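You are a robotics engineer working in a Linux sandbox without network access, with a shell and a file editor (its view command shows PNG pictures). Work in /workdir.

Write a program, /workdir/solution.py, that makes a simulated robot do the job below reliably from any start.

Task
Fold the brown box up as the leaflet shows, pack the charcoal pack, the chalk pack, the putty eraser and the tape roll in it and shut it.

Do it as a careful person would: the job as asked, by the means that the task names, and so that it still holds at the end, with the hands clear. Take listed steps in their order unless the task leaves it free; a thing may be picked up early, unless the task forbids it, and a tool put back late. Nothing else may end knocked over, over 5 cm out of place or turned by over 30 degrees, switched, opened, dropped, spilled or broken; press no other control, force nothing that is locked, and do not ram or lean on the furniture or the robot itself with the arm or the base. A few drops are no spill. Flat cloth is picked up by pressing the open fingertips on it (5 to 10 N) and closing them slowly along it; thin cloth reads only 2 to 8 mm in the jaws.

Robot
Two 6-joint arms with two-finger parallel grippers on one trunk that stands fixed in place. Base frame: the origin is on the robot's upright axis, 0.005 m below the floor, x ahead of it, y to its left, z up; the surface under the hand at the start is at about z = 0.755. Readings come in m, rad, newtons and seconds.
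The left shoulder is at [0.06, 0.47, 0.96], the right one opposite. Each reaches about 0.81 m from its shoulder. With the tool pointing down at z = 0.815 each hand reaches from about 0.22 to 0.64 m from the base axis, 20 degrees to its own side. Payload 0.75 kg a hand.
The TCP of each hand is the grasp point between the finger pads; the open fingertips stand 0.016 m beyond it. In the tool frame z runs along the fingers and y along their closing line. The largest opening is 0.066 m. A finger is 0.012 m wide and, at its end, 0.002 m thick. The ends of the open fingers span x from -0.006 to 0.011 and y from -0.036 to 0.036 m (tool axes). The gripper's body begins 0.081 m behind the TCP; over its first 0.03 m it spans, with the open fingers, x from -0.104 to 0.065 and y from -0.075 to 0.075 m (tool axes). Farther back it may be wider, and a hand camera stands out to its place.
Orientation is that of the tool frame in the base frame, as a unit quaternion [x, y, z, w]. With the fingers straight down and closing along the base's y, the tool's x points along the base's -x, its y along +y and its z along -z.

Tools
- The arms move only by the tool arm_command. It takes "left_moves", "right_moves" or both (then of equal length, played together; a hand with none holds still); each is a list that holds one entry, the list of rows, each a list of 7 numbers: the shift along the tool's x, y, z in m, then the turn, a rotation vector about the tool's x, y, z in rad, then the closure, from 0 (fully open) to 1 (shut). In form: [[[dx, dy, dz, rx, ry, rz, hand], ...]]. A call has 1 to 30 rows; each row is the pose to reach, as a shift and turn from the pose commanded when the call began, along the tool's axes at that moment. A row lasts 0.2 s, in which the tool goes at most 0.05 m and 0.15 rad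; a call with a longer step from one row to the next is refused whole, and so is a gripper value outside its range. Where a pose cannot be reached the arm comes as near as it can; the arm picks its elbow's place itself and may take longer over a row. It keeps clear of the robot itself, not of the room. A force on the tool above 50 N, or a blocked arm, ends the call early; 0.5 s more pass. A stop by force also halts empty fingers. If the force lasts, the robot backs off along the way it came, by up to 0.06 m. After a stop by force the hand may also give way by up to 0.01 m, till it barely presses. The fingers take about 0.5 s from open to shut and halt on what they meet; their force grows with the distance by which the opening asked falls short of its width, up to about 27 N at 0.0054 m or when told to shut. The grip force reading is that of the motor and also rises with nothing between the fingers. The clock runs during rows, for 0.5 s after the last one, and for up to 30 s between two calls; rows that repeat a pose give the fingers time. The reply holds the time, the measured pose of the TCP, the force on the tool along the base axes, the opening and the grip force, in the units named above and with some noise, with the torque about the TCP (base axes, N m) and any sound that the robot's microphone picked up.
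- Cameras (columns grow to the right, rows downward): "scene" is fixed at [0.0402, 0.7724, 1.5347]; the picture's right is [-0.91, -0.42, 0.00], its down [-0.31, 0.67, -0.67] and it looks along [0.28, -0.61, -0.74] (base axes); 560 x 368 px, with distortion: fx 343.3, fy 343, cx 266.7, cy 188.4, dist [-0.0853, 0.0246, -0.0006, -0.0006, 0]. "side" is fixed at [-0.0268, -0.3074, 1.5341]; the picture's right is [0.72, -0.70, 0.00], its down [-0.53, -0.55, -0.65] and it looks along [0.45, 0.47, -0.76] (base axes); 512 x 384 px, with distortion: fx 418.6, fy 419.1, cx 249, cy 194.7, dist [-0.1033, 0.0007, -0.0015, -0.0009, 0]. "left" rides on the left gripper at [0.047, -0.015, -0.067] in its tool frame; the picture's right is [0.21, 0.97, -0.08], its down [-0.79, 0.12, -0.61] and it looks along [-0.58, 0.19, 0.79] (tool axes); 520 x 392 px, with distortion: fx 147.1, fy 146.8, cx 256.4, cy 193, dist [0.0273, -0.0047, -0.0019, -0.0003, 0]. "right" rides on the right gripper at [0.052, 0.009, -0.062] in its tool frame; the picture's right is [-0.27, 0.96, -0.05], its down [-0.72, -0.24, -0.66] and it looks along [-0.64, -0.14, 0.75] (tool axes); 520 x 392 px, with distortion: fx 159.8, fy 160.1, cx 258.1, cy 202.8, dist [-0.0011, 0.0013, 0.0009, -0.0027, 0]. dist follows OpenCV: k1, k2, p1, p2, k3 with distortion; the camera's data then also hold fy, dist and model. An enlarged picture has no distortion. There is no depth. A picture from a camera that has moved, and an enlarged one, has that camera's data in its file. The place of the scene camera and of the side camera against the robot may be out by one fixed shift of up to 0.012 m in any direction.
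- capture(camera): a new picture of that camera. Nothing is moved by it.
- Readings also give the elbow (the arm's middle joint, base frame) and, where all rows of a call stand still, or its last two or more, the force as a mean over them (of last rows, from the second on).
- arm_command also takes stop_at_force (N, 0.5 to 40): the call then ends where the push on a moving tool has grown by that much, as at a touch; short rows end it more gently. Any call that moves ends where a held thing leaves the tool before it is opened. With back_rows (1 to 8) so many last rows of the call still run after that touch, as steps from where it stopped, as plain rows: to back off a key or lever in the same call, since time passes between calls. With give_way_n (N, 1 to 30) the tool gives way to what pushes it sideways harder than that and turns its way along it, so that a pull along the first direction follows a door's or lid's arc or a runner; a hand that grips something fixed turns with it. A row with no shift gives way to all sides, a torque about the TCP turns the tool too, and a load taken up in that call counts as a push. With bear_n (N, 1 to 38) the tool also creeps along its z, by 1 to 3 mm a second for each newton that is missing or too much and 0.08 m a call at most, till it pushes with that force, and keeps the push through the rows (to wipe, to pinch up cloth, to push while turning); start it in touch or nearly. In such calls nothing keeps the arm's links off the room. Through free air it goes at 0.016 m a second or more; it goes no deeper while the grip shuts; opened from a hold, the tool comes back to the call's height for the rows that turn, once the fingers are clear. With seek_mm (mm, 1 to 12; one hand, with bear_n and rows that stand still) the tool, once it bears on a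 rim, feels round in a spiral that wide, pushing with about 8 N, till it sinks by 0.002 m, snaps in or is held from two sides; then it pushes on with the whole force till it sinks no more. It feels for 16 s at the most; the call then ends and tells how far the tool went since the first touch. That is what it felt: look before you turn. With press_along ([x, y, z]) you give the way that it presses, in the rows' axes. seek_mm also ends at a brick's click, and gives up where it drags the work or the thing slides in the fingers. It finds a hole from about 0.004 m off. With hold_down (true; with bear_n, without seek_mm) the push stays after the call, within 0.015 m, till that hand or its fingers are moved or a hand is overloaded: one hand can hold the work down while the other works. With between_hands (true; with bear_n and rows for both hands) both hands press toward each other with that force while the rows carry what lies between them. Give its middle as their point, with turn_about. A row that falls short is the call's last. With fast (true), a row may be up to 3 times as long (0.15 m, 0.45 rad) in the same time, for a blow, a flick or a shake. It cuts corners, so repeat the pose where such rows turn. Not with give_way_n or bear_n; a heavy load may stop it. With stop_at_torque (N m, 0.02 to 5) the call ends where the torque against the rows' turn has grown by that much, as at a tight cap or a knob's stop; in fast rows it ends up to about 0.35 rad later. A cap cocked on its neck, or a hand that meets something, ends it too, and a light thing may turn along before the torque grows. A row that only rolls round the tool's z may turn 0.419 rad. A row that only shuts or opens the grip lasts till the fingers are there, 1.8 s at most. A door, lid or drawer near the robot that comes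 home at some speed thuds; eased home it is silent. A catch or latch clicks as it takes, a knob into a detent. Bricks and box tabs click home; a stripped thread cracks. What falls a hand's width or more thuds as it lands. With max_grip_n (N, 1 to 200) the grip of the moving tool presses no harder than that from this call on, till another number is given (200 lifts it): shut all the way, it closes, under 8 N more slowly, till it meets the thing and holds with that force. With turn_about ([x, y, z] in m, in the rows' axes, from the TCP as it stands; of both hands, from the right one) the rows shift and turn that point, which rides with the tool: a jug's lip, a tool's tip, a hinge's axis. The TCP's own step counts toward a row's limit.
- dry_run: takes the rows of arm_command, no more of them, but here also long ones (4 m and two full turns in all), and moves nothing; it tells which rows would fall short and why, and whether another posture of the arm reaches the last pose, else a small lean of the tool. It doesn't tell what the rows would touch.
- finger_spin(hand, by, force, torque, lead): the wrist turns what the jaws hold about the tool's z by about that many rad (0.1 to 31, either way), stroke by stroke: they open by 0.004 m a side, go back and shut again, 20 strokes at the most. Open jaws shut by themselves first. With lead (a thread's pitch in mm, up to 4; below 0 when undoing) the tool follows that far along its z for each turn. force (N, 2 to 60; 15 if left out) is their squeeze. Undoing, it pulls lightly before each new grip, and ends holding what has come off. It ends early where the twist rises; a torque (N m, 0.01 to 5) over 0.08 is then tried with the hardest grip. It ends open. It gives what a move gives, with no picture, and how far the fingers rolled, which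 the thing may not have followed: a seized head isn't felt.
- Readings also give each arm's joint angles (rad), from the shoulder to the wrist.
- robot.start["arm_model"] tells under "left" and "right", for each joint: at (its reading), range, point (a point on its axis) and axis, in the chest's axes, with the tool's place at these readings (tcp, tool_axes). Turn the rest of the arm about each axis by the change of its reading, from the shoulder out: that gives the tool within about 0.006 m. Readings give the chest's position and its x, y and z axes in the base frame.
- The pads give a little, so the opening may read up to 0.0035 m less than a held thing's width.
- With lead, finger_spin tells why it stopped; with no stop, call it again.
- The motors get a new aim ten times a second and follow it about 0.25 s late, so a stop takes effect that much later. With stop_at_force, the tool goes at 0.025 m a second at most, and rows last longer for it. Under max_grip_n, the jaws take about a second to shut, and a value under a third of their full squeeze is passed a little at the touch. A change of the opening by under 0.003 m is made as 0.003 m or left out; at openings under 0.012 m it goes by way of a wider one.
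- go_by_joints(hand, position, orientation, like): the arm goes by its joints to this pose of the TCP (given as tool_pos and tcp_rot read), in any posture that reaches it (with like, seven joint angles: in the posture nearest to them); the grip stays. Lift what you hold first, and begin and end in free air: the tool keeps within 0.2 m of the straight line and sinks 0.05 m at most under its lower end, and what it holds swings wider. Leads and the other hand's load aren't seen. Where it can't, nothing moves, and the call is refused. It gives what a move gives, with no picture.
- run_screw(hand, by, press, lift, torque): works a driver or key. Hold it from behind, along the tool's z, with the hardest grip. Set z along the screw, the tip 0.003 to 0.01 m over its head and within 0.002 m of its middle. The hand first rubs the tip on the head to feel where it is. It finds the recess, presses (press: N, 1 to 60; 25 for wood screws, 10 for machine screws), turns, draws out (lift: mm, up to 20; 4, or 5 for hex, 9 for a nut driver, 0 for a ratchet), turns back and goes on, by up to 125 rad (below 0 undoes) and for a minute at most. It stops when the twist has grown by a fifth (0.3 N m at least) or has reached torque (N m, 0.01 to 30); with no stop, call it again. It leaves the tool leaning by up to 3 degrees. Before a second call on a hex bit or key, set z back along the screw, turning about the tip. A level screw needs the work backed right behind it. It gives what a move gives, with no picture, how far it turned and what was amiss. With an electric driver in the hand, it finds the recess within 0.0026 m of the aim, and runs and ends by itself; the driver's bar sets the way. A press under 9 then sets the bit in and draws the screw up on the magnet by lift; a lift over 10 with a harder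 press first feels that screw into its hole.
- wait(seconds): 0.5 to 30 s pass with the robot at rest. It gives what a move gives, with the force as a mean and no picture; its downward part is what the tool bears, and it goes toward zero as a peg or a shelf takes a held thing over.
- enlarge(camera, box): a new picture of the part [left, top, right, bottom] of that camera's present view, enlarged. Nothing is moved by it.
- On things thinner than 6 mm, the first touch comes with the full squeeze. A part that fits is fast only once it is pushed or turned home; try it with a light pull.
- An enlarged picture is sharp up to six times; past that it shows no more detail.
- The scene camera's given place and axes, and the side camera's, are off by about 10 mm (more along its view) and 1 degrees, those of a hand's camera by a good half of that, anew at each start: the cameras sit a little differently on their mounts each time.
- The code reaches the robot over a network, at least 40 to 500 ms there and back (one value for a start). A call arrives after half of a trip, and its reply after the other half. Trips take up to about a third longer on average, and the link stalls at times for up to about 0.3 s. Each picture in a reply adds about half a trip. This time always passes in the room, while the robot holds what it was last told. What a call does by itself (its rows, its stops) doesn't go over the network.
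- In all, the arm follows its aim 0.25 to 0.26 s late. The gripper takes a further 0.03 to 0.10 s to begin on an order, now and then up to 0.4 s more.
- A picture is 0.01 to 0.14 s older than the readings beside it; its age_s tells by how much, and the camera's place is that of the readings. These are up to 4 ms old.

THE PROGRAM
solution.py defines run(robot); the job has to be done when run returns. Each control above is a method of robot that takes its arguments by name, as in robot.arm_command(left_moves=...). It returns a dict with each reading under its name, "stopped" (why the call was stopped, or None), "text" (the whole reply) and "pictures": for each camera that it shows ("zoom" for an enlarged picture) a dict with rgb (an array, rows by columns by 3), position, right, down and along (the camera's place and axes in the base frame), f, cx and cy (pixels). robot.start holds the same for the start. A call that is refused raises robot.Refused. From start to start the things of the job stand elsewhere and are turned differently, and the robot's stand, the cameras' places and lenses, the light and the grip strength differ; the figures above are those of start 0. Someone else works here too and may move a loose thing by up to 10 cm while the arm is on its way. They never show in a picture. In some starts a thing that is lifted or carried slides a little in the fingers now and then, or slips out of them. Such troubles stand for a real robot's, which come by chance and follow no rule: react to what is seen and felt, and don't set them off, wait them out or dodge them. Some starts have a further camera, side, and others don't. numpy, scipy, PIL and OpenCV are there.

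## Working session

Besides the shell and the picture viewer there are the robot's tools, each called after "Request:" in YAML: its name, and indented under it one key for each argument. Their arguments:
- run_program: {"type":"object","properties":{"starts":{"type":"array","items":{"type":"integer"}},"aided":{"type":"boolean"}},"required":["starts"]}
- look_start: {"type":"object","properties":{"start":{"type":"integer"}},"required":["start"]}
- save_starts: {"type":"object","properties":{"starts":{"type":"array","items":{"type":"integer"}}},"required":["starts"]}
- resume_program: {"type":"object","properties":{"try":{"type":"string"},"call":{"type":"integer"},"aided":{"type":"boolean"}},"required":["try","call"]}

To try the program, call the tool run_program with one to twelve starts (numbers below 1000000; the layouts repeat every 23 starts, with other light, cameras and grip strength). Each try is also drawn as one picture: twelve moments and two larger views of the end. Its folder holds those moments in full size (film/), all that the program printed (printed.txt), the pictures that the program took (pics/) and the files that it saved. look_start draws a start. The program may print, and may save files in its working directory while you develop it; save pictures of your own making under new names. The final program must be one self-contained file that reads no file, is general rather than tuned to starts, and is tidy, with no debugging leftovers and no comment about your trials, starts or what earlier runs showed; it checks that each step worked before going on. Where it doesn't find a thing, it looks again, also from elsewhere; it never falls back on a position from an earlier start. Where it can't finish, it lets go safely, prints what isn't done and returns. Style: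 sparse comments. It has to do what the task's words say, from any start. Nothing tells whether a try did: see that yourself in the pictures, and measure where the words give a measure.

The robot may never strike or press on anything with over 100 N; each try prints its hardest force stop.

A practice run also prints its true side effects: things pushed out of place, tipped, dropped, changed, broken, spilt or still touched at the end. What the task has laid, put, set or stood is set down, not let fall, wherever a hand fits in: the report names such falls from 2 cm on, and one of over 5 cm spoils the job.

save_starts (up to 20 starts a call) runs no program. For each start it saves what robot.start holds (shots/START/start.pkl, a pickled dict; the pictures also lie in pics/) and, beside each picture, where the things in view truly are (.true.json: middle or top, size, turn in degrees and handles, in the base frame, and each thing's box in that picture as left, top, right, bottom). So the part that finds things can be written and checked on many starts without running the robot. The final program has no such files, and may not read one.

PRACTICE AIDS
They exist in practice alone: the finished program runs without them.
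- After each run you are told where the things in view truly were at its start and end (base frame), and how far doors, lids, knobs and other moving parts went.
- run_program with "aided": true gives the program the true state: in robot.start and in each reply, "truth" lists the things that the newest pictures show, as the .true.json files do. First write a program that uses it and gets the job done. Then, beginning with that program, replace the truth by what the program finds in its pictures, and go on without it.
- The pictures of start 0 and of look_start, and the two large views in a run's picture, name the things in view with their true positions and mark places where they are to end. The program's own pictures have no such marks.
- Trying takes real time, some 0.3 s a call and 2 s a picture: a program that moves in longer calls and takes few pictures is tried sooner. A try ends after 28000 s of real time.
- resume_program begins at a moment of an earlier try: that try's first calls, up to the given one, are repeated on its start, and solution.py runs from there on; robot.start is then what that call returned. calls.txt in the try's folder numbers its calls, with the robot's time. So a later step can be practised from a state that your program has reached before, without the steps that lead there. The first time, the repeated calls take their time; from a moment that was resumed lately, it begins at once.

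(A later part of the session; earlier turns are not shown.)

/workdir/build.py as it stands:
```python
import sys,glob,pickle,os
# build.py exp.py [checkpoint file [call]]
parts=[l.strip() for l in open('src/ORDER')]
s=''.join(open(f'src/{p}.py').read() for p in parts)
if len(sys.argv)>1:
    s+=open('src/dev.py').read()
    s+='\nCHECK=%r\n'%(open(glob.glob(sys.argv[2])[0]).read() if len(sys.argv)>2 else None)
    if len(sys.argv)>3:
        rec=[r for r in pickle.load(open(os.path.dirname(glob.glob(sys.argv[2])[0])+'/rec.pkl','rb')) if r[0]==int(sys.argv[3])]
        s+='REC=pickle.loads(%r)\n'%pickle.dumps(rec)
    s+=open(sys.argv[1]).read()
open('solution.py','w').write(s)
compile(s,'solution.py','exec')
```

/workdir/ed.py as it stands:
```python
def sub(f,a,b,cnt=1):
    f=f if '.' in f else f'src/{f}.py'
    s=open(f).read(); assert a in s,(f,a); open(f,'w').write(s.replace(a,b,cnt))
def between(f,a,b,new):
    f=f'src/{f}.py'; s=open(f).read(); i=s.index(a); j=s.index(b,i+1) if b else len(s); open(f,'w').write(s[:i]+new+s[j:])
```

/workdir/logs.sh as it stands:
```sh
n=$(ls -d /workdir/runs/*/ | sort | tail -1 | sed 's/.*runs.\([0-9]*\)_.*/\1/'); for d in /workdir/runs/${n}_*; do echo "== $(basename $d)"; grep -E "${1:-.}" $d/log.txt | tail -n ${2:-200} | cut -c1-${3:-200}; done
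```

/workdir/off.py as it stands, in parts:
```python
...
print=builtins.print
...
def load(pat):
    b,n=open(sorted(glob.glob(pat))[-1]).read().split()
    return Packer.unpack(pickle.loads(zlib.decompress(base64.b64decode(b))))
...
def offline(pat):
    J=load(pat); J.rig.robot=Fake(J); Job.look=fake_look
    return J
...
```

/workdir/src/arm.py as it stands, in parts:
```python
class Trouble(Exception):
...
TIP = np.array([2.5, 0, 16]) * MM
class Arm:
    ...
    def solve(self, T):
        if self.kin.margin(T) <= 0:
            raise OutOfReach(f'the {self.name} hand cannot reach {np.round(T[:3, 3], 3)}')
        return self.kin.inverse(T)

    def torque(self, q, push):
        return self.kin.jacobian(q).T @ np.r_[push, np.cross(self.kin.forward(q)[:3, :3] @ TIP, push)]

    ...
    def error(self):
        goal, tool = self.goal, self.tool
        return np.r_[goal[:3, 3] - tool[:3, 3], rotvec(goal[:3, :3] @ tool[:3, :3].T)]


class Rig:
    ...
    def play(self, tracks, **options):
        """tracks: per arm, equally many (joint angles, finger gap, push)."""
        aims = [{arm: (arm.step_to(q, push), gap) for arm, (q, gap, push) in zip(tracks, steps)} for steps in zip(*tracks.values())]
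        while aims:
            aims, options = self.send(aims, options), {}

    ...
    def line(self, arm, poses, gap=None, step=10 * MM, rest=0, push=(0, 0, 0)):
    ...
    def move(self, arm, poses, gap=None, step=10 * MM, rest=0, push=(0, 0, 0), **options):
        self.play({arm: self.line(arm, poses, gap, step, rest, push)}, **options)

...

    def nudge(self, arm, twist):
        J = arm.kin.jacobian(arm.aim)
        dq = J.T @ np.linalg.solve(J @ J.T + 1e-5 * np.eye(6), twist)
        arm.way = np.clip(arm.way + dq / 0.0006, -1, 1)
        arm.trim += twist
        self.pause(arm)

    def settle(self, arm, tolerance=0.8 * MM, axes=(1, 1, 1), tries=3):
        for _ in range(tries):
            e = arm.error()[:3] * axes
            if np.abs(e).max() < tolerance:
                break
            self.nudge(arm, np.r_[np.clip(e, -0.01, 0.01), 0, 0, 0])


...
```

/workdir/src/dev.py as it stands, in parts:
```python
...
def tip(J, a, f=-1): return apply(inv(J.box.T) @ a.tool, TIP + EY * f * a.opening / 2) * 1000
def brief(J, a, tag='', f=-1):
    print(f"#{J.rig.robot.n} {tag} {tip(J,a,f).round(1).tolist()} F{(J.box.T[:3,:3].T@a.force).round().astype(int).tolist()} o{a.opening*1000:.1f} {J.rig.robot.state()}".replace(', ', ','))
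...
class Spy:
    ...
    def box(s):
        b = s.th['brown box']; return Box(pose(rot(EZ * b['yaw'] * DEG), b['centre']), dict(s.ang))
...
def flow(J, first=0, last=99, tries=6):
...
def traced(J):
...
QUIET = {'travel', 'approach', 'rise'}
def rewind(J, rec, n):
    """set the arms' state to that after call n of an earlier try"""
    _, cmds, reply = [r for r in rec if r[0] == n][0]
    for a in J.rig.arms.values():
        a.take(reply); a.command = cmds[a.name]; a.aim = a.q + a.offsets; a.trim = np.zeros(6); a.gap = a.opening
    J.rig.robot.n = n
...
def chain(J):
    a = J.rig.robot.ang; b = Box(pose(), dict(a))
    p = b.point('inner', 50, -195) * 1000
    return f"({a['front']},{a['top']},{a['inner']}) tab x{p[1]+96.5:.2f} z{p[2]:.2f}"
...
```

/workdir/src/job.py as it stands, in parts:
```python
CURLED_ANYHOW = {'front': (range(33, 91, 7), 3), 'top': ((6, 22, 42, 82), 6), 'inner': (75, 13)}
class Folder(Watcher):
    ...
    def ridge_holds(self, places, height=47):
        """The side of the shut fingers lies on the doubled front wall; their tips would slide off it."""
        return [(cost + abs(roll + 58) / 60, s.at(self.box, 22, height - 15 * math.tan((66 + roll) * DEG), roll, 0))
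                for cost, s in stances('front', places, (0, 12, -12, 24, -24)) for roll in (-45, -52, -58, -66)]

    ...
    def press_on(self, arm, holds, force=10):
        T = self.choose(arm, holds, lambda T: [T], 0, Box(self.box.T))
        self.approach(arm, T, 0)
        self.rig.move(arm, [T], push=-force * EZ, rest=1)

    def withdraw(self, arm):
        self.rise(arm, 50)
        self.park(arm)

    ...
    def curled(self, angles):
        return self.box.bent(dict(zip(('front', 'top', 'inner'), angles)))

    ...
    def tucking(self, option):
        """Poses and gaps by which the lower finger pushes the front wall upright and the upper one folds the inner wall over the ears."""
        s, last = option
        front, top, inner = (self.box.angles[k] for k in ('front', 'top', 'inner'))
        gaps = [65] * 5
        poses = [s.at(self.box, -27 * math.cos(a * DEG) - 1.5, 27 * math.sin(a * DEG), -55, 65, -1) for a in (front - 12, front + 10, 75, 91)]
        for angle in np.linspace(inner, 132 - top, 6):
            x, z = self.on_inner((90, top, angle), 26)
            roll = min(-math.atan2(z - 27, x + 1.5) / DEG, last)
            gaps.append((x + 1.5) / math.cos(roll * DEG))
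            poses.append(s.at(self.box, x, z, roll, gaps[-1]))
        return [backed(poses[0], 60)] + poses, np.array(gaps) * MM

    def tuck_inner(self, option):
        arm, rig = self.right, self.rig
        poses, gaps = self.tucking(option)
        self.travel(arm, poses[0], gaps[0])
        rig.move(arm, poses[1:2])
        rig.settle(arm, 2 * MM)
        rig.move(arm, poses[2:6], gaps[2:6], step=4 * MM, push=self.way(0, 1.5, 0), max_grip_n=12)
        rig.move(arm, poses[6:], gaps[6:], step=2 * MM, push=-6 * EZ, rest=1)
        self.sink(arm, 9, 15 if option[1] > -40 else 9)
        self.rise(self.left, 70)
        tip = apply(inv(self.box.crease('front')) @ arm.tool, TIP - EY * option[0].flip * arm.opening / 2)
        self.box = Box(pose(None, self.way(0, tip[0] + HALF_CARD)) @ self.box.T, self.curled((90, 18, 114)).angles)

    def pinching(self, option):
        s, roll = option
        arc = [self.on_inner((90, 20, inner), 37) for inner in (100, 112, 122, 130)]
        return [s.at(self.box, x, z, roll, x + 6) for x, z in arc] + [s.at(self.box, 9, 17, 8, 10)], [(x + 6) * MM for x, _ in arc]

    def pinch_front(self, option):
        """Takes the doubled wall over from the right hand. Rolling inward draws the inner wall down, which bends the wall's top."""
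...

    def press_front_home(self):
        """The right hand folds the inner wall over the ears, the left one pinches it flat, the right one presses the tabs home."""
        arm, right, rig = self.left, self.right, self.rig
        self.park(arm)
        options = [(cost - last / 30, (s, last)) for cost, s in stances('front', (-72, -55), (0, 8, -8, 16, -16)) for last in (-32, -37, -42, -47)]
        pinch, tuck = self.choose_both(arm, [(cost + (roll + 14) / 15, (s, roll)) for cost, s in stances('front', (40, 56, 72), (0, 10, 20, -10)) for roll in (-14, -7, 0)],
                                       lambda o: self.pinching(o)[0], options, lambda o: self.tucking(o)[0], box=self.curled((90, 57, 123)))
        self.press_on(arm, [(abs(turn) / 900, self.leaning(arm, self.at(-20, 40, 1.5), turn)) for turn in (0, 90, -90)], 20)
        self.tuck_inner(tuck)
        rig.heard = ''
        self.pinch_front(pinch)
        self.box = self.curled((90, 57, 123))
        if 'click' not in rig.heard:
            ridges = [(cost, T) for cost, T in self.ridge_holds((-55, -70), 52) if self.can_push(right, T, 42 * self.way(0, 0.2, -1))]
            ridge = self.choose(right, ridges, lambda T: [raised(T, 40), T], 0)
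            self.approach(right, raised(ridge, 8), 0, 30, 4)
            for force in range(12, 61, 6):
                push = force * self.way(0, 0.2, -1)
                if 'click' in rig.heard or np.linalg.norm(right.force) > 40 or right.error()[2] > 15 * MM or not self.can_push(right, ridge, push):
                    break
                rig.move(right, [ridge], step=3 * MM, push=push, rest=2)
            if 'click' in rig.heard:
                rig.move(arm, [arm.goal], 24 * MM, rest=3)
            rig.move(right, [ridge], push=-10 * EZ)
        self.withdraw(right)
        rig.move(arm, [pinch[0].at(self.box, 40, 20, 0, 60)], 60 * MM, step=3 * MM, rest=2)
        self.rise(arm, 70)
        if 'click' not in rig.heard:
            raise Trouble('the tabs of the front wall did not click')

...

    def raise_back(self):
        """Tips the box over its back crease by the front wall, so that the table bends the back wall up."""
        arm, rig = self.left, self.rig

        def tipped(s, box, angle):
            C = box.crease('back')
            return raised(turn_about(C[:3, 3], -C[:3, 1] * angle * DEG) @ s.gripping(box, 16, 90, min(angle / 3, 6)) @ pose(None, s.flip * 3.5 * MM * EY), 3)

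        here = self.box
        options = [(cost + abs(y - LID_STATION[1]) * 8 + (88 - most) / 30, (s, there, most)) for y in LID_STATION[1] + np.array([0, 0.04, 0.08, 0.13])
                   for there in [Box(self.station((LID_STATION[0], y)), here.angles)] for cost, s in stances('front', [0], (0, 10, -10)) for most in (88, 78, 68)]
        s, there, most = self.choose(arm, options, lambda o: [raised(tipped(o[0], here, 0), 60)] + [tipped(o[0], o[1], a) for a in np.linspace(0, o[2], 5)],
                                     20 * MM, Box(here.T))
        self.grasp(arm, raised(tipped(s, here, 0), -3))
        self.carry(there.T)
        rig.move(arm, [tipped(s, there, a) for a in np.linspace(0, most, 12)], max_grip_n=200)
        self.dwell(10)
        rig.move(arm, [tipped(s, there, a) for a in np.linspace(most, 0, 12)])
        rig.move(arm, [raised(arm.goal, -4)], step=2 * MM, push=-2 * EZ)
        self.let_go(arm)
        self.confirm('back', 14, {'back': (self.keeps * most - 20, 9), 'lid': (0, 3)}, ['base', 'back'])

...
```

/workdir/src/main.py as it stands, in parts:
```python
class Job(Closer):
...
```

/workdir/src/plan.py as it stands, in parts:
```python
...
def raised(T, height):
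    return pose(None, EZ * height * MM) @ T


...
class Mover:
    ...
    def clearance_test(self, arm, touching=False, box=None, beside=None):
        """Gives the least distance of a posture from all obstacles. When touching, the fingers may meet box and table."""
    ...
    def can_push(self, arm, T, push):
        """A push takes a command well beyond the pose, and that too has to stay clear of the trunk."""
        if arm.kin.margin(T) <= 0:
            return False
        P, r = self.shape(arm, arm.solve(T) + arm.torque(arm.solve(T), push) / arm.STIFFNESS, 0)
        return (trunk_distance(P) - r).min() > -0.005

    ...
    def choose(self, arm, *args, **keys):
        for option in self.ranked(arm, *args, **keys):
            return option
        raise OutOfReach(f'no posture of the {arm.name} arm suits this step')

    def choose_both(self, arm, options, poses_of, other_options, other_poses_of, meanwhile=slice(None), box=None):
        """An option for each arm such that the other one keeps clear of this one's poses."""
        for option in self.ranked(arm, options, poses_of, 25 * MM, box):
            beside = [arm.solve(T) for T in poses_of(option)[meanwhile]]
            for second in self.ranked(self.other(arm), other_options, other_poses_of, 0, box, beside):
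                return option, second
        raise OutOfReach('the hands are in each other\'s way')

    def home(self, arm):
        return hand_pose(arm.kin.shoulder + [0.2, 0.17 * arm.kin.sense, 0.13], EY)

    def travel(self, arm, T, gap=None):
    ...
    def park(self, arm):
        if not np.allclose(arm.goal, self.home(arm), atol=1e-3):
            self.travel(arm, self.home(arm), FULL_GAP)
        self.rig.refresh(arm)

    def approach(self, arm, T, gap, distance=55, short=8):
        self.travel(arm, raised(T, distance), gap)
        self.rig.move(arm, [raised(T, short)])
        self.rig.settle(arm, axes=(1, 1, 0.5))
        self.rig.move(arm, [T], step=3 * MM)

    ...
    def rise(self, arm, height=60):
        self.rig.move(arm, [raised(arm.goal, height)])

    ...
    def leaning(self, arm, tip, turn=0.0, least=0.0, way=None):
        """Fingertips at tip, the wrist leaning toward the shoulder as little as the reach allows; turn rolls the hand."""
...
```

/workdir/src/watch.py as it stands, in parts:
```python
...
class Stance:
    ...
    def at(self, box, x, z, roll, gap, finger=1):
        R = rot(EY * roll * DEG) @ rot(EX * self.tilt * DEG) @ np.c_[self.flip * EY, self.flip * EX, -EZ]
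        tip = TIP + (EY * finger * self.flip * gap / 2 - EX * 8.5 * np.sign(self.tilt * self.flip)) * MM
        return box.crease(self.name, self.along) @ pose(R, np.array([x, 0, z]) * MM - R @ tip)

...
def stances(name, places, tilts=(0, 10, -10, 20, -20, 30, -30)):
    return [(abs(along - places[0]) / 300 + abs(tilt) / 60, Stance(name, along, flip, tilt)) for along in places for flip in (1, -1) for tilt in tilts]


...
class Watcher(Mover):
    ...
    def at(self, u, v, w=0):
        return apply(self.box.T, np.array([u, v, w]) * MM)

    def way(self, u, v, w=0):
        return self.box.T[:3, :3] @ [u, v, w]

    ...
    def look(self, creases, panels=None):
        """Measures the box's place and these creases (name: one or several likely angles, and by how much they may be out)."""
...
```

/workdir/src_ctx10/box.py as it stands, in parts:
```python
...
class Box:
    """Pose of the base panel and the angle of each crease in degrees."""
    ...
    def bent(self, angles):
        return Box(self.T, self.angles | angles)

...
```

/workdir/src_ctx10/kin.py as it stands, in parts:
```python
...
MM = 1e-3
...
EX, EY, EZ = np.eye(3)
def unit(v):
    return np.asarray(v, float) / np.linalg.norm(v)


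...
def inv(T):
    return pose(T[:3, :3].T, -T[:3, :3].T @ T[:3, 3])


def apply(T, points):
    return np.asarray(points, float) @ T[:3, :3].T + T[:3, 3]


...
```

```bash
cd /workdir && sed -n '/class Kinematics/,$p' src/kin.py; cat > /tmp/a.py <<'EOF'
exec(open('off.py').read())
J=offline('runs/074_start14/ck_06.txt')
for ang in ((49,9,59),(53,41,70)):
    J.box=J.curled(ang); J.park(J.left); J.park(J.right)
    class Done(Exception): pass
    def f(o): raise Done(o)
    J.tuck_inner=f
    try: J.press_front_home()
    except Done as e:
        o=e.args[0]; print(vars(o[0]),o[1])
        for T,g in zip(*J.tucking(o)): q=J.right.solve(T); print(q.round(2),round(g*1000),round(J.clearance_test(J.right,True,Box(J.box.T))(q,g)*1000), [(apply(inv(J.box.T)@T,TIP+f*EY*g/2)*1000).round().tolist() for f in (-1,1)])
for n,c,r in pickle.load(open('runs/074_start14/rec.pkl','rb')):
    if n in(472,473): print(r['right_joint angles'])
EOF
python3 /tmp/a.py
```

```text
class Kinematics:
    UPPER, CRANK, FORE, HAND = 0.305853, 0.195953, 0.3, 0.199744
    TOOL = np.array([[0., 0, 1], [0, 1, 0], [-1, 0, 0]])

    def __init__(self, model, chest):
        self.shoulder = np.round(np.add(model['point'][1], chest), 3)
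        self.sense = model['axis'][0][2]
        self.low, self.high = np.delete(np.array(model['range']), 2, 0).T

    def chain(self, q):
        s = self.sense
        waist = rot(EZ * s * q[0])
        elbow = self.shoulder + waist @ rot(EY * (q[1] + self.CRANK)) @ EZ * self.UPPER
        fore = waist @ rot(EY * (q[1] + q[2] - math.pi / 2)) @ rot(EX * s * q[3])
        wrist = elbow + fore[:, 0] * self.FORE
        hand = fore @ rot(EY * q[4]) @ rot(EX * s * q[5])
        axes = np.array([s * EZ, waist[:, 1], waist[:, 1], s * fore[:, 0], fore[:, 1], s * hand[:, 0]])
        points = np.array([self.shoulder, self.shoulder, elbow, wrist, wrist, wrist])
        return pose(hand @ self.TOOL, wrist + hand[:, 0] * self.HAND), axes, points

    def forward(self, q):
        return self.chain(q)[0]

    def jacobian(self, q):
        T, axes, points = self.chain(q)
        return np.vstack([np.cross(axes, T[:3, 3] - points).T, axes.T])

    def inverse(self, T):
        s = self.sense
        d = T[:3, 3] - T[:3, 2] * self.HAND - self.shoulder
        span = np.linalg.norm(d)
        a, b = self.UPPER, self.FORE
        if not 0.05 < span < a + b - 1e-4:
            return None
        heading = math.atan2(d[1], d[0])
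        upper = math.atan2(math.hypot(d[0], d[1]), d[2]) - math.acos((a * a + span ** 2 - b * b) / (2 * a * span))
        bend = math.acos((span ** 2 - a * a - b * b) / (2 * a * b))
        W = (rot(EZ * heading) @ rot(EY * (upper + bend - math.pi / 2))).T @ T[:3, :3] @ self.TOOL.T
        return np.array([s * heading, upper - self.CRANK, bend + self.CRANK, s * math.atan2(W[1, 0], -W[2, 0]),
                         math.acos(np.clip(W[0, 0], -1, 1)), s * math.atan2(W[0, 1], W[0, 2])])

    def margin(self, T):
        q = self.inverse(T)
        return -1.0 if q is None else min((q - self.low).min(), (self.high - q).min(), q[2] - self.CRANK - 0.15, q[4] - 0.15)
{'name': 'front', 'along': -72, 'flip': 1, 'tilt': -8} -47
[ 0.98  0.79  1.37  1.4   0.43 -0.22] 65 44 [[-72.0, -169.0, 51.0], [-72.0, -132.0, 104.0]]
[1.03 1.   1.07 1.21 0.42 0.01] 65 30 [[-64.0, -121.0, 17.0], [-64.0, -83.0, 70.0]]
[1.04 1.01 1.03 1.13 0.42 0.1 ] 65 35 [[-64.0, -113.0, 24.0], [-64.0, -76.0, 77.0]]
[1.04 1.03 0.98 1.07 0.43 0.17] 65 29 [[-64.0, -106.0, 27.0], [-64.0, -69.0, 80.0]]
[1.05 1.05 0.93 1.01 0.44 0.24] 65 22 [[-64.0, -98.0, 28.0], [-64.0, -61.0, 81.0]]
[1.05 1.05 0.96 1.02 0.43 0.22] 45 33 [[-64.0, -99.0, 28.0], [-64.0, -73.0, 64.0]]
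[1.07 1.08 0.83 0.64 0.53 0.58] 41 33 [[-64.0, -99.0, 28.0], [-64.0, -71.0, 58.0]]
[1.07 1.09 0.82 0.63 0.53 0.59] 42 34 [[-64.0, -99.0, 22.0], [-64.0, -70.0, 53.0]]
[1.07 1.1  0.82 0.64 0.52 0.58] 41 34 [[-64.0, -99.0, 17.0], [-64.0, -71.0, 47.0]]
[1.07 1.11 0.83 0.65 0.52 0.56] 38 30 [[-64.0, -99.0, 13.0], [-64.0, -73.0, 41.0]]
[1.06 1.11 0.84 0.67 0.51 0.55] 34 29 [[-64.0, -99.0, 12.0], [-64.0, -76.0, 36.0]]
{'name': 'front', 'along': -72, 'flip': 1, 'tilt': -8} -47
[ 0.99  0.79  1.37  1.38  0.43 -0.21] 65 46 [[-72.0, -168.0, 52.0], [-72.0, -131.0, 106.0]]
[1.03 1.   1.07 1.19 0.42 0.03] 65 32 [[-64.0, -119.0, 18.0], [-64.0, -82.0, 72.0]]
[1.04 1.01 1.02 1.11 0.42 0.12] 65 33 [[-64.0, -111.0, 25.0], [-64.0, -74.0, 78.0]]
[1.04 1.03 0.98 1.07 0.43 0.17] 65 29 [[-64.0, -106.0, 27.0], [-64.0, -69.0, 80.0]]
[1.05 1.05 0.93 1.01 0.44 0.24] 65 22 [[-64.0, -98.0, 28.0], [-64.0, -61.0, 81.0]]
[1.07 1.12 0.8  0.64 0.52 0.58] 45 27 [[-64.0, -99.0, 10.0], [-64.0, -68.0, 43.0]]
[1.07 1.12 0.81 0.64 0.52 0.57] 44 26 [[-64.0, -99.0, 9.0], [-64.0, -69.0, 41.0]]
[1.07 1.12 0.81 0.65 0.52 0.57] 43 25 [[-64.0, -99.0, 8.0], [-64.0, -69.0, 40.0]]
[1.07 1.12 0.81 0.65 0.51 0.56] 42 24 [[-64.0, -99.0, 7.0], [-64.0, -70.0, 38.0]]
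[1.07 1.12 0.82 0.66 0.51 0.56] 40 24 [[-64.0, -99.0, 7.0], [-64.0, -71.0, 36.0]]
[1.07 1.12 0.82 0.66 0.51 0.55] 39 23 [[-64.0, -99.0, 6.0], [-64.0, -72.0, 35.0]]
[1.028, 0.988, 0.0, 1.079, 1.222, 0.415, -0.017]
[1.054, 1.058, 0.0, 0.892, 0.878, 0.494, 0.347]
```

```bash
cd /workdir && cat > src/e1.py <<'EOF'
def experiment(J,rig,L,R,spy):
    global brief
    b=brief; brief=lambda J,a,t,f: b(J,a,t+chain(J),f)
    rewind(J,REC,460); J.look(CURLED_ANYHOW)
    def tuck(option):
        arm=R; poses,gaps=J.tucking(option)
        J.travel(arm, poses[0], gaps[0]); rig.move(arm, poses[1:2]); rig.settle(arm, 2 * MM)
        tr=rig.line(arm, poses[2:6], gaps[2:6], 4*MM, 0, J.way(0,1.5,0))
        for i in range(0,len(tr),2):
            try: rig.play({arm:tr[i:i+2]},max_grip_n=12)
            finally: brief(J,arm,f'{i} {tip(J,arm,-1).round().tolist()} ',1)
        raise Trouble('x')
    Job.tuck_inner=lambda s,o:tuck(o)
    flow(J,7,7,1)
EOF
python3 build.py src/e1.py runs/074_start14/ck_06.txt 460
```

```text
(no output)
```

Request:
resume_program:
  try: "074_start14"
  call: 460
  aided: true

```text
start 14: the program ran to its end; ended at 1126 s after 21 calls; force stops 1, the hardest at 50 N; side effects: kit box is still touched; kit box front is still touched; picture: runs/076_start14/film.png
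truly, at the start (base frame, m): brown box middle [0.458, 0.309, 0.76], turned 6.0 degrees; charcoal pack middle [0.603, 0.051, 0.776], turned 127.0 degrees; brown box inside top [0.458, 0.311, 0.761], turned 6.0 degrees; chalk pack middle [0.525, 0.007, 0.775], turned -67.0 degrees; putty eraser middle [0.442, 0.005, 0.774], turned 129.0 degrees; tape roll middle [0.386, -0.041, 0.775], turned -3.0 degrees; narrow green board middle [0.499, 0.011, 0.762], turned -70.0 degrees; brown box left front ear middle [0.359, 0.175, 0.76], turned to -0.0 degrees (shut 90.0, open 0.0); brown box inner wall middle [0.477, 0.139, 0.76], turned to 0.0 degrees (shut 90.0, open 0.0); brown box wall top middle [0.474, 0.165, 0.76], turned to -0.0 degrees (shut 90.0, open 0.0); brown box left side middle [0.345, 0.296, 0.76], turned to 0.0 degrees (shut 90.0, open 0.0); brown box front wall middle [0.472, 0.19, 0.76], turned to -0.0 degrees (shut 90.0, open 0.0); brown box left back ear middle [0.332, 0.414, 0.76], turned to 0.0 degrees (shut 90.0, open 0.0); brown box back wall middle [0.445, 0.427, 0.76], turned to -0.0 degrees (shut 90.0, open 0.0); red drape middle [0.503, -0.262, 0.777], its own corners [[0.469, -0.252, 0.759], [0.434, -0.327, 0.775], [0.587, -0.309, 0.759], [0.512, -0.172, 0.759]], 28% lying open; brown box right side middle [0.572, 0.322, 0.76], turned to 0.0 degrees (shut 90.0, open 0.0)
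truly, at the end (base frame, m): brown box middle [0.396, 0.287, 0.76], turned 6.0 degrees; charcoal pack middle [0.603, 0.051, 0.776], turned 127.0 degrees; brown box inside top [0.396, 0.289, 0.761], turned 6.0 degrees; chalk pack middle [0.525, 0.007, 0.775], turned -67.0 degrees; putty eraser middle [0.442, 0.005, 0.774], turned 129.0 degrees; tape roll middle [0.386, -0.041, 0.775], turned -3.0 degrees; brown box left front ear middle [0.34, 0.191, 0.786], turned to 98.5 degrees (shut 90.0, open 0.0); brown box wall top middle [0.407, 0.194, 0.808], turned to 34.1 degrees (shut 90.0, open 0.0); brown box inner wall middle [0.404, 0.218, 0.806], turned to 65.6 degrees (shut 90.0, open 0.0); brown box front wall middle [0.407, 0.192, 0.782], turned to 91.3 degrees (shut 90.0, open 0.0); brown box back wall middle [0.383, 0.406, 0.76], turned to 0.0 degrees (shut 90.0, open 0.0); brown box left side middle [0.302, 0.277, 0.782], turned to 82.5 degrees (shut 90.0, open 0.0); brown box left back ear middle [0.289, 0.395, 0.782], turned to -1.1 degrees (shut 90.0, open 0.0); brown box right side middle [0.491, 0.298, 0.782], turned to 81.5 degrees (shut 90.0, open 0.0); brown box right front ear middle [0.473, 0.205, 0.786], turned to 97.0 degrees (shut 90.0, open 0.0); brown box right back ear middle [0.478, 0.416, 0.782], turned to -1.0 degrees (shut 90.0, open 0.0)
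truly, parts that move: brown box left front ear turns from 90 (shut) to 0 (open) degrees: -0 at the start, -0 to 110.2 on the way, 98.5 at the end; brown box inner wall turns from 90 (shut) to 0 (open) degrees: 0 at the start, 0 to 124.9 on the way, 65.6 at the end; brown box wall top turns from 90 (shut) to 0 (open) degrees: -0 at the start, -0 to 74.6 on the way, 34.1 at the end; brown box left side turns from 90 (shut) to 0 (open) degrees: 0 at the start, 0 to 88.5 on the way, 82.5 at the end; brown box front wall turns from 90 (shut) to 0 (open) degrees: -0 at the start, -0 to 91.3 on the way, 91.3 at the end; brown box left back ear turns from 90 (shut) to 0 (open) degrees: 0 at the start, -1.1 to 0 on the way, -1.1 at the end; brown box back wall turns from 90 (shut) to 0 (open) degrees: -0 at the start, -1.7 to 0.2 on the way, 0 at the end; brown box right side turns from 90 (shut) to 0 (open) degrees: 0 at the start, 0 to 88.5 on the way, 81.5 at the end
```

```bash
cd /workdir && ./logs.sh . 40 175 | sed 's/press_front_home/pfh/; s/ t0 .*//'
```

```text
== 076_start14
#466 LOOK [401,285] 6 d[-1,2] a0.78 front=54(-1) top=40(+2) inner=72(-3) s-=83(-5)
#476 0 [-68.0,-112.0,23.0] (60.9,39.0,70.7) tab x25.19 z53.81 [-68.6,-74.1,77.3] F[-13,-19,7] o65.8 box [396,286,760] 6
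#477 2 [-68.0,-107.0,25.0] (71.5,37.8,69.3) tab x34.52 z50.42 [-68.9,-69.5,79.4] F[-13,-20,7] o65.9 box [396,286,760] 6
#478 4 [-68.0,-101.0,27.0] (86.2,35.8,66.7) tab x46.69 z43.80 [-68.4,-62.7,80.9] F[-15,-22,9] o66.0 box [396,286,760] 6
#479 6 [-68.0,-98.0,27.0] (91.3,34.1,66.3) tab x50.61 z41.26 [-68.3,-61.2,77.5] F[-14,-24,11] o62.3 box [396,287,760] 6
#480 8 [-68.0,-98.0,27.0] (91.3,34.1,66.2) tab x50.63 z41.34 [-67.9,-62.0,72.4] F[-21,-35,16] o57.7 box [396,287,760] 6
  #481 ! stopped in row 2 (right hand): the force on the tool passed its limit at 50 N (the readings are from after the stop); the commanded pose is now the measured one
#481 10 [-68.0,-97.0,27.0] (91.3,34.1,65.6) tab x50.72 z41.82 [-67.8,-64.7,67.1] F[10,9,3] o51.6 box [396,287,760] 6
#481 TROUBLE 7 stopped in row 2 (right hand): the force on the tool passed its limit at 50 N (the readings are from after the stop); the commanded pose is now the measured one
#END GAVE UP stopped in row 2 (right hand): the force on the tool passed its limit at 50 N (the readings are from after the stop); the commanded pose is now the measured one
CHECKPOINT end call 481
```

```bash
cd /workdir && cat > /tmp/e.py <<'EOF'
from ed import *
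sub('arm',"    def nudge(self, arm, twist):",'''    def bear(self, arm, push, rest):
        """Corrects the push of a resting hand toward this one by the force that it reads."""
        arm.push = arm.push + 0.7 * (push + arm.force)
        arm.preload = arm.torque(arm.aim, arm.push) / arm.STIFFNESS
        self.play({arm: [(arm.aim, arm.gap, arm.push)] * rest})

    def nudge(self, arm, twist):''')
sub('job',"""        gaps = [65] * 5
""","""        gaps = [65] * 6
""")
sub('job',"(front - 12, front + 10, 75, 91)]","(front - 12, front + 10, 75, 91, 87)]")
sub('job',"""        rig.move(arm, poses[2:6], gaps[2:6], step=4 * MM, push=self.way(0, 1.5, 0), max_grip_n=12)
        rig.move(arm, poses[6:], gaps[6:],""","""        rig.move(arm, poses[2:5], step=4 * MM, push=self.way(0, 1.5, 0), max_grip_n=12)
        rig.move(arm, poses[5:7], gaps[5:7], step=2 * MM)
        rig.move(arm, poses[7:], gaps[7:],""")
between('job',"    def press_front_home(self):","    def raise_back",'''    def press_ridge(self, arm, places):
        """Presses on the doubled front wall, harder and harder, till its tabs click."""
        rig, way = self.rig, unit(self.way(0, 0.15, -1))
        ridges = [(cost, T) for cost, T in self.ridge_holds(places, 52) if self.can_push(arm, T, 45 * way)]
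        ridge = self.choose(arm, ridges, lambda T: [raised(T, 40), T], 0)
        self.approach(arm, raised(ridge, 8), 0, 30, 4)
        rig.move(arm, [ridge], step=3 * MM, push=12 * way, rest=2)
        for force in (24, 30, 36, 41, 44, 44, 45, 45, 46, 46):
            if 'click' in rig.heard or arm.error()[2] > 15 * MM or not self.can_push(arm, ridge, arm.push + 3 * way):
                break
            rig.bear(arm, force * way, 3 if force < 42 else 12)

    def double_front(self):
        """The right hand folds the inner wall over the ears, the left one pinches it flat, the right one presses the tabs home."""
        arm, right, rig = self.left, self.right, self.rig
        self.park(arm)
        options = [(cost - last / 30, (s, last)) for cost, s in stances('front', (-72, -55), (0, 8, -8, 16, -16)) for last in (-32, -37, -42, -47)]
        pinches = [(cost + (roll + 14) / 15, (s, roll)) for cost, s in stances('front', (40, 56, 72), (0, 10, 20, -10)) for roll in (-14, -7, 0)]
        pinch, tuck = self.choose_both(arm, pinches, lambda o: self.pinching(o)[0], options, lambda o: self.tucking(o)[0], box=self.curled((90, 57, 123)))
        self.press_on(arm, [(abs(turn) / 900, self.leaning(arm, self.at(-20, 40, 1.5), turn)) for turn in (0, 90, -90)], 20)
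        self.tuck_inner(tuck)
        rig.heard = ''
        self.pinch_front(pinch)
        self.box = self.curled((90, 57, 123))
        if 'click' not in rig.heard:
            self.press_ridge(right, (-55, -70))
            rig.move(arm, [arm.goal], 24 * MM, rest=3)
            rig.move(right, [right.goal], push=-10 * EZ)
        self.withdraw(right)
        rig.move(arm, [pinch[0].at(self.box, 40, 20, 0, 60)], 60 * MM, step=3 * MM, rest=2)
        self.rise(arm, 70)

    def lock_front(self):
        if self.box.angles['front'] < 85:
            self.double_front()
        elif 'click' not in self.rig.heard:
            self.press_ridge(self.left, self.chance.permutation((-40, 0, 40)))
            self.rig.move(self.left, [self.left.goal], push=-10 * EZ)
            self.rise(self.left, 50)
        if 'click' not in self.rig.heard:
            raise Trouble('the tabs of the front wall did not click')
        self.box = self.box.bent({(name, side): 89 for name in ('side', 'front ear') for side in (-1, 1)})
        self.look({'front': (89.5, 1), 'top': (84, 2), 'inner': (95, 2)})

''')
EOF
PYTHONPATH=. python3 /tmp/e.py; cat > src/e1.py <<'EOF'
def experiment(J,rig,L,R,spy):
    global brief
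    b=brief; brief=lambda J,a,t,f: b(J,a,t+chain(J),f)
    if 'REC' in globals(): rewind(J,REC,REC[0][0]); J.look(CURLED_ANYHOW)
    QUIET.update({'view_from','press_on','pinch_front','open_upward','sink'}); traced(J)
    flow(J,7,7,2)
EOF
python3 build.py src/e1.py runs/074_start14/ck_06.txt 460
```

```text
(no output)
```

Request:
resume_program:
  try: "074_start14"
  call: 460
  aided: true

```text
start 14: the program ran to its end; ended at 1249 s after 71 calls; force stops 2, the hardest at 50 N; side effects: kit box is still touched; kit box front is still touched; picture: runs/077_start14/film.png
truly, at the start (base frame, m): brown box middle [0.458, 0.309, 0.76], turned 6.0 degrees; charcoal pack middle [0.603, 0.051, 0.776], turned 127.0 degrees; brown box inside top [0.458, 0.311, 0.761], turned 6.0 degrees; chalk pack middle [0.525, 0.007, 0.775], turned -67.0 degrees; putty eraser middle [0.442, 0.005, 0.774], turned 129.0 degrees; tape roll middle [0.386, -0.041, 0.775], turned -3.0 degrees; narrow green board middle [0.499, 0.011, 0.762], turned -70.0 degrees; brown box left front ear middle [0.359, 0.175, 0.76], turned to -0.0 degrees (shut 90.0, open 0.0); brown box inner wall middle [0.477, 0.139, 0.76], turned to 0.0 degrees (shut 90.0, open 0.0); brown box wall top middle [0.474, 0.165, 0.76], turned to -0.0 degrees (shut 90.0, open 0.0); brown box left side middle [0.345, 0.296, 0.76], turned to 0.0 degrees (shut 90.0, open 0.0); brown box front wall middle [0.472, 0.19, 0.76], turned to -0.0 degrees (shut 90.0, open 0.0); brown box left back ear middle [0.332, 0.414, 0.76], turned to 0.0 degrees (shut 90.0, open 0.0); brown box back wall middle [0.445, 0.427, 0.76], turned to -0.0 degrees (shut 90.0, open 0.0); red drape middle [0.503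, -0.262, 0.777], its own corners [[0.469, -0.252, 0.759], [0.434, -0.327, 0.775], [0.587, -0.309, 0.759], [0.512, -0.172, 0.759]], 28% lying open; brown box right side middle [0.572, 0.322, 0.76], turned to 0.0 degrees (shut 90.0, open 0.0)
truly, at the end (base frame, m): brown box middle [0.398, 0.284, 0.76], turned 6.0 degrees; charcoal pack middle [0.603, 0.051, 0.776], turned 127.0 degrees; brown box inside top [0.398, 0.286, 0.761], turned 6.0 degrees; chalk pack middle [0.525, 0.007, 0.775], turned -67.0 degrees; putty eraser middle [0.442, 0.005, 0.774], turned 129.0 degrees; tape roll middle [0.386, -0.041, 0.775], turned -3.0 degrees; brown box left front ear middle [0.341, 0.189, 0.786], turned to 99.3 degrees (shut 90.0, open 0.0); brown box wall top middle [0.408, 0.191, 0.808], turned to 33.7 degrees (shut 90.0, open 0.0); brown box inner wall middle [0.405, 0.215, 0.806], turned to 65.2 degrees (shut 90.0, open 0.0); brown box front wall middle [0.408, 0.188, 0.782], turned to 91.4 degrees (shut 90.0, open 0.0); brown box left side middle [0.304, 0.274, 0.782], turned to 82.5 degrees (shut 90.0, open 0.0); brown box back wall middle [0.385, 0.402, 0.76], turned to 0.0 degrees (shut 90.0, open 0.0); brown box left back ear middle [0.291, 0.392, 0.782], turned to -1.1 degrees (shut 90.0, open 0.0); brown box right side middle [0.492, 0.294, 0.782], turned to 81.5 degrees (shut 90.0, open 0.0); brown box right front ear middle [0.474, 0.202, 0.786], turned to 97.6 degrees (shut 90.0, open 0.0); brown box right back ear middle [0.48, 0.412, 0.782], turned to -1.0 degrees (shut 90.0, open 0.0)
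truly, parts that move: brown box left front ear turns from 90 (shut) to 0 (open) degrees: -0 at the start, -0 to 112.5 on the way, 99.3 at the end; brown box inner wall turns from 90 (shut) to 0 (open) degrees: 0 at the start, 0 to 118.6 on the way, 65.2 at the end; brown box wall top turns from 90 (shut) to 0 (open) degrees: -0 at the start, -0 to 72.5 on the way, 33.7 at the end; brown box left side turns from 90 (shut) to 0 (open) degrees: 0 at the start, 0 to 88.4 on the way, 82.5 at the end; brown box front wall turns from 90 (shut) to 0 (open) degrees: -0 at the start, -0 to 91.4 on the way, 91.4 at the end; brown box left back ear turns from 90 (shut) to 0 (open) degrees: 0 at the start, -1.1 to 0 on the way, -1.1 at the end; brown box back wall turns from 90 (shut) to 0 (open) degrees: -0 at the start, -1.9 to -0 on the way, 0 at the end; brown box right side turns from 90 (shut) to 0 (open) degrees: 0 at the start, 0 to 88.4 on the way, 81.5 at the end
```

```bash
cd /workdir && ./logs.sh . 40 175 | sed 's/ t[01] .*//; s/the commanded.*//'
```

```text
== 077_start14
#466 LOOK [401,285] 6 d[-1,2] a0.78 front=54(-1) top=40(+1) inner=72(-3) s-=83(-5)
#475 tuck_inner:4 r e[1,1,0] g0(53.8,40.3,71.6) tab x18.98 z54.78 [-64.2,-101.1,45.7] F[-12,-15,6] o65.8 box [396,286,760] 6
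#476 tuck_inner:6 r e[4,0,0] g1(89.5,34.7,66.5) tab x49.23 z42.15 [-67.7,-79.9,53.8] F[-15,-23,8] o66.0 box [396,286,760] 6
#477 tuck_inner:7 r e[-3,0,-10] g0(90.5,34.3,66.4) tab x50.00 z41.71 [-60.9,-82.8,36.6] F[-17,-26,11] o47.2 box [396,286,760] 6
#478 tuck_inner:8 r e[-2,2,-2] g4(87.6,36.7,89.6) tab x40.66 z24.81 [-61.3,-87.3,23.1] F[15,20,0] o39.8 box [396,286,760] 6
#499 press_ridge:6 r e[5,2,2] g20(90.5,61.4,118.1) tab x6.57 z1.80 [-67.1,-78.2,49.0] F[-6,-12,15] o0.0 box [397,284,760] 6
#500 bear:4 r e[6,2,2] g20(90.5,61.8,117.7) tab x6.59 z1.75 [-67.5,-78.0,49.1] F[5,1,18] o0.0 box [397,284,760] 6
#501 bear:4 r e[6,3,2] g20(90.3,64.2,115.5) tab x6.55 z1.51 [-67.6,-78.7,48.5] F[-3,-1,25] o0.0 box [396,284,761] 6
#502 bear:4 r e[7,3,2] g20(90.1,67.8,112.1) tab x6.56 z1.13 [-68.5,-78.7,48.5] F[16,1,32] o0.0 box [396,283,761] 6
  #503 ! stopped in row 4 (right hand): the force on the tool passed its limit at 50 N (the readings are from after the stop); 
#503 bear:4 r e[5,2,-1] g0(89.9,72.5,107.7) tab x6.51 z0.62 [-66.8,-78.0,51.7] F[2,2,1] o0.0 box [396,283,763] 6 t2 top=72 inner=108
#503 TROUBLE 7 stopped in row 4 (right hand): the force on the tool passed its limit at 50 N (the readings are from after the stop); 
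#506 free_hand:11 r e[1,1,6] g0(89.9,72.3,107.8) tab x6.59 z0.64 [-78.9,-117.3,82.6] F[11,16,-10] o0.0 box [396,283,762] 6 t2 back=-2
#509 free_hand:11 l e[-1,-1,1] g0(52.8,40.4,71.0) tab x17.93 z55.49 [73.4,-95.7,81.9] F[-5,2,-9] o49.4 box [398,283,760] 6
#519 LOOK [403,282] 6 d[-1,1] a0.78 front=53(-2) top=40(+7) inner=71(-7)
#529 tuck_inner:4 r e[1,0,0] g0(52.7,40.4,71.0) tab x17.83 z55.53 [-64.1,-101.1,44.6] F[-11,-15,7] o65.8 box [398,283,760] 6
#530 tuck_inner:6 r e[5,-2,1] g0(91.3,33.7,65.8) tab x50.71 z42.01 [-69.2,-78.4,53.1] F[-19,-31,12] o66.0 box [398,283,760] 6
  #531 ! stopped in row 13 (right hand): the force on the tool passed its limit at 50 N (the readings are from after the stop); 
#531 tuck_inner:7 r e[4,-3,-19] g2(91.4,33.7,65.2) tab x50.88 z42.40 [-67.9,-80.1,44.9] F[7,5,4] o50.8 box [398,284,760] 6
#531 TROUBLE 7 stopped in row 13 (right hand): the force on the tool passed its limit at 50 N (the readings are from after the stop); 
#END GAVE UP stopped in row 13 (right hand): the force on the tool passed its limit at 50 N (the readings are from after the stop); 
CHECKPOINT end call 531
```

```bash
cd /workdir && cat > t12.py <<'EOF'
from off import *
for d in sorted(glob.glob('runs/'+sys.argv[1])):
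    try: log=open(d+'/log.txt').read(); rec={n:(c,r) for n,c,r in pickle.load(open(d+'/rec.pkl','rb'))}
    except Exception: continue
    for n in map(int,re.findall(r'#(\d+) ! heard: click',log)):
        if n in rec and n-2 in rec: print(d[5:],[np.round(rec[k][1]['right_ft_force']).astype(int).tolist() for k in (n-2,n-1,n)],'lag',((rec[n][0]['right'][:3,3]-rec[n][1]['right_tool_pos'])*1000).round().tolist(),'y',round(rec[n][1]['right_tool_pos'][1]*1000),'grip',rec[n][1]['left_grip_force'],rec[n][1]['left_opening'])
EOF
python3 t12.py '0[5-7]*'
```

```text
050_start0 [[4, 4, 17], [14, 21, 21], [15, 22, 26]] lag [-23.0, -24.0, -73.0] y 148 grip 8.1 0.0095
058_start5 [[10, 16, 15], [12, 20, 20], [13, 19, 25]] lag [-27.0, -19.0, -64.0] y 136 grip 8.4 0.01
061_start6 [[4, -2, 25], [4, -1, 24], [7, 6, 28]] lag [-24.0, -28.0, -69.0] y 145 grip 5.4 0.0092
062_start1 [[12, 12, 14], [3, 0, 22], [6, 1, 28]] lag [-29.0, -16.0, -64.0] y 152 grip 5.6 0.0101
063_start1 [[-6, -16, 16], [-1, -12, 21], [8, 6, 23]] lag [-18.0, -25.0, -75.0] y 156 grip 4.8 0.0091
064_start2 [[8, 1, 24], [8, 0, 30], [14, 11, 32]] lag [-27.0, -16.0, -63.0] y 147 grip 6.4 0.0104
064_start3 [[10, 6, 16], [16, 17, 20], [13, 11, 28]] lag [-20.0, -15.0, -53.0] y 154 grip 10.5 0.01
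064_start4 [[15, 15, 20], [10, 6, 28], [11, 5, 34]] lag [-27.0, -15.0, -63.0] y 153 grip 8.3 0.009
064_start6 [[11, 7, 15], [13, 11, 22], [14, 12, 27]] lag [-19.0, -11.0, -44.0] y 140 grip 5.4 0.009
071_start10 [[9, 10, 14], [12, 11, 22], [9, 4, 32]] lag [-29.0, -18.0, -70.0] y 132 grip 7.1 0.01
071_start7 [[12, 13, 13], [16, 15, 19], [16, 16, 24]] lag [-29.0, -13.0, -68.0] y 161 grip 7.1 0.0095
071_start8 [[8, 8, 18], [13, 13, 23], [12, 12, 30]] lag [-23.0, -20.0, -69.0] y 150 grip 6.9 0.0091
071_start9 [[6, 0, 20], [11, 6, 24], [14, 10, 29]] lag [-25.0, -20.0, -66.0] y 141 grip 6.8 0.0091
073_start11 [[5, 4, 19], [10, 13, 23], [17, 25, 26]] lag [-26.0, -24.0, -75.0] y 141 grip 6.6 0.0092
073_start12 [[10, 8, 16], [9, 6, 21], [7, 1, 29]] lag [-27.0, -17.0, -64.0] y 161 grip 7.3 0.0099
073_start9 [[10, 8, 15], [14, 12, 23], [14, 10, 28]] lag [-26.0, -15.0, -65.0] y 140 grip 6.0 0.0097
074_start12 [[10, 9, 16], [12, 16, 21], [17, 22, 25]] lag [-22.0, -19.0, -68.0] y 162 grip 6.7 0.0091
074_start13 [[10, 14, 12], [12, 18, 16], [11, 19, 25]] lag [-18.0, -21.0, -70.0] y 147 grip 7.7 0.0112
074_start17 [[10, 11, 14], [8, 8, 22], [16, 20, 25]] lag [-24.0, -19.0, -71.0] y 176 grip 6.6 0.0092
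074_start7 [[11, 8, 15], [15, 11, 21], [9, 4, 27]] lag [-31.0, -14.0, -63.0] y 167 grip 5.7 0.0103
```

```bash
cd /workdir && wc -l src/*.py && cat build.py && cat logs.sh
```

```text
   228 src/arm.py
   179 src/box.py
   198 src/dev.py
     6 src/e1.py
     4 src/e2.py
     3 src/e3.py
   448 src/job.py
   102 src/kin.py
    81 src/main.py
   175 src/pack.py
   198 src/plan.py
   236 src/see.py
    88 src/shut.py
   149 src/things.py
   210 src/watch.py
  2305 total
import sys,glob,pickle,os
# build.py exp.py [checkpoint file [call]]
parts=[l.strip() for l in open('src/ORDER')]
s=''.join(open(f'src/{p}.py').read() for p in parts)
if len(sys.argv)>1:
    s+=open('src/dev.py').read()
    s+='\nCHECK=%r\n'%(open(glob.glob(sys.argv[2])[0]).read() if len(sys.argv)>2 else None)
    if len(sys.argv)>3:
        rec=[r for r in pickle.load(open(os.path.dirname(glob.glob(sys.argv[2])[0])+'/rec.pkl','rb')) if r[0]==int(sys.argv[3])]
        s+='REC=pickle.loads(%r)\n'%pickle.dumps(rec)
    s+=open(sys.argv[1]).read()
open('solution.py','w').write(s)
compile(s,'solution.py','exec')
n=$(ls -d /workdir/runs/*/ | sort | tail -1 | sed 's/.*runs.\([0-9]*\)_.*/\1/'); for d in /workdir/runs/${n}_*; do echo "== $(basename $d)"; grep -E "${1:-.}" $d/log.txt | tail -n ${2:-200} | cut -c1-${3:-200}; done
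```

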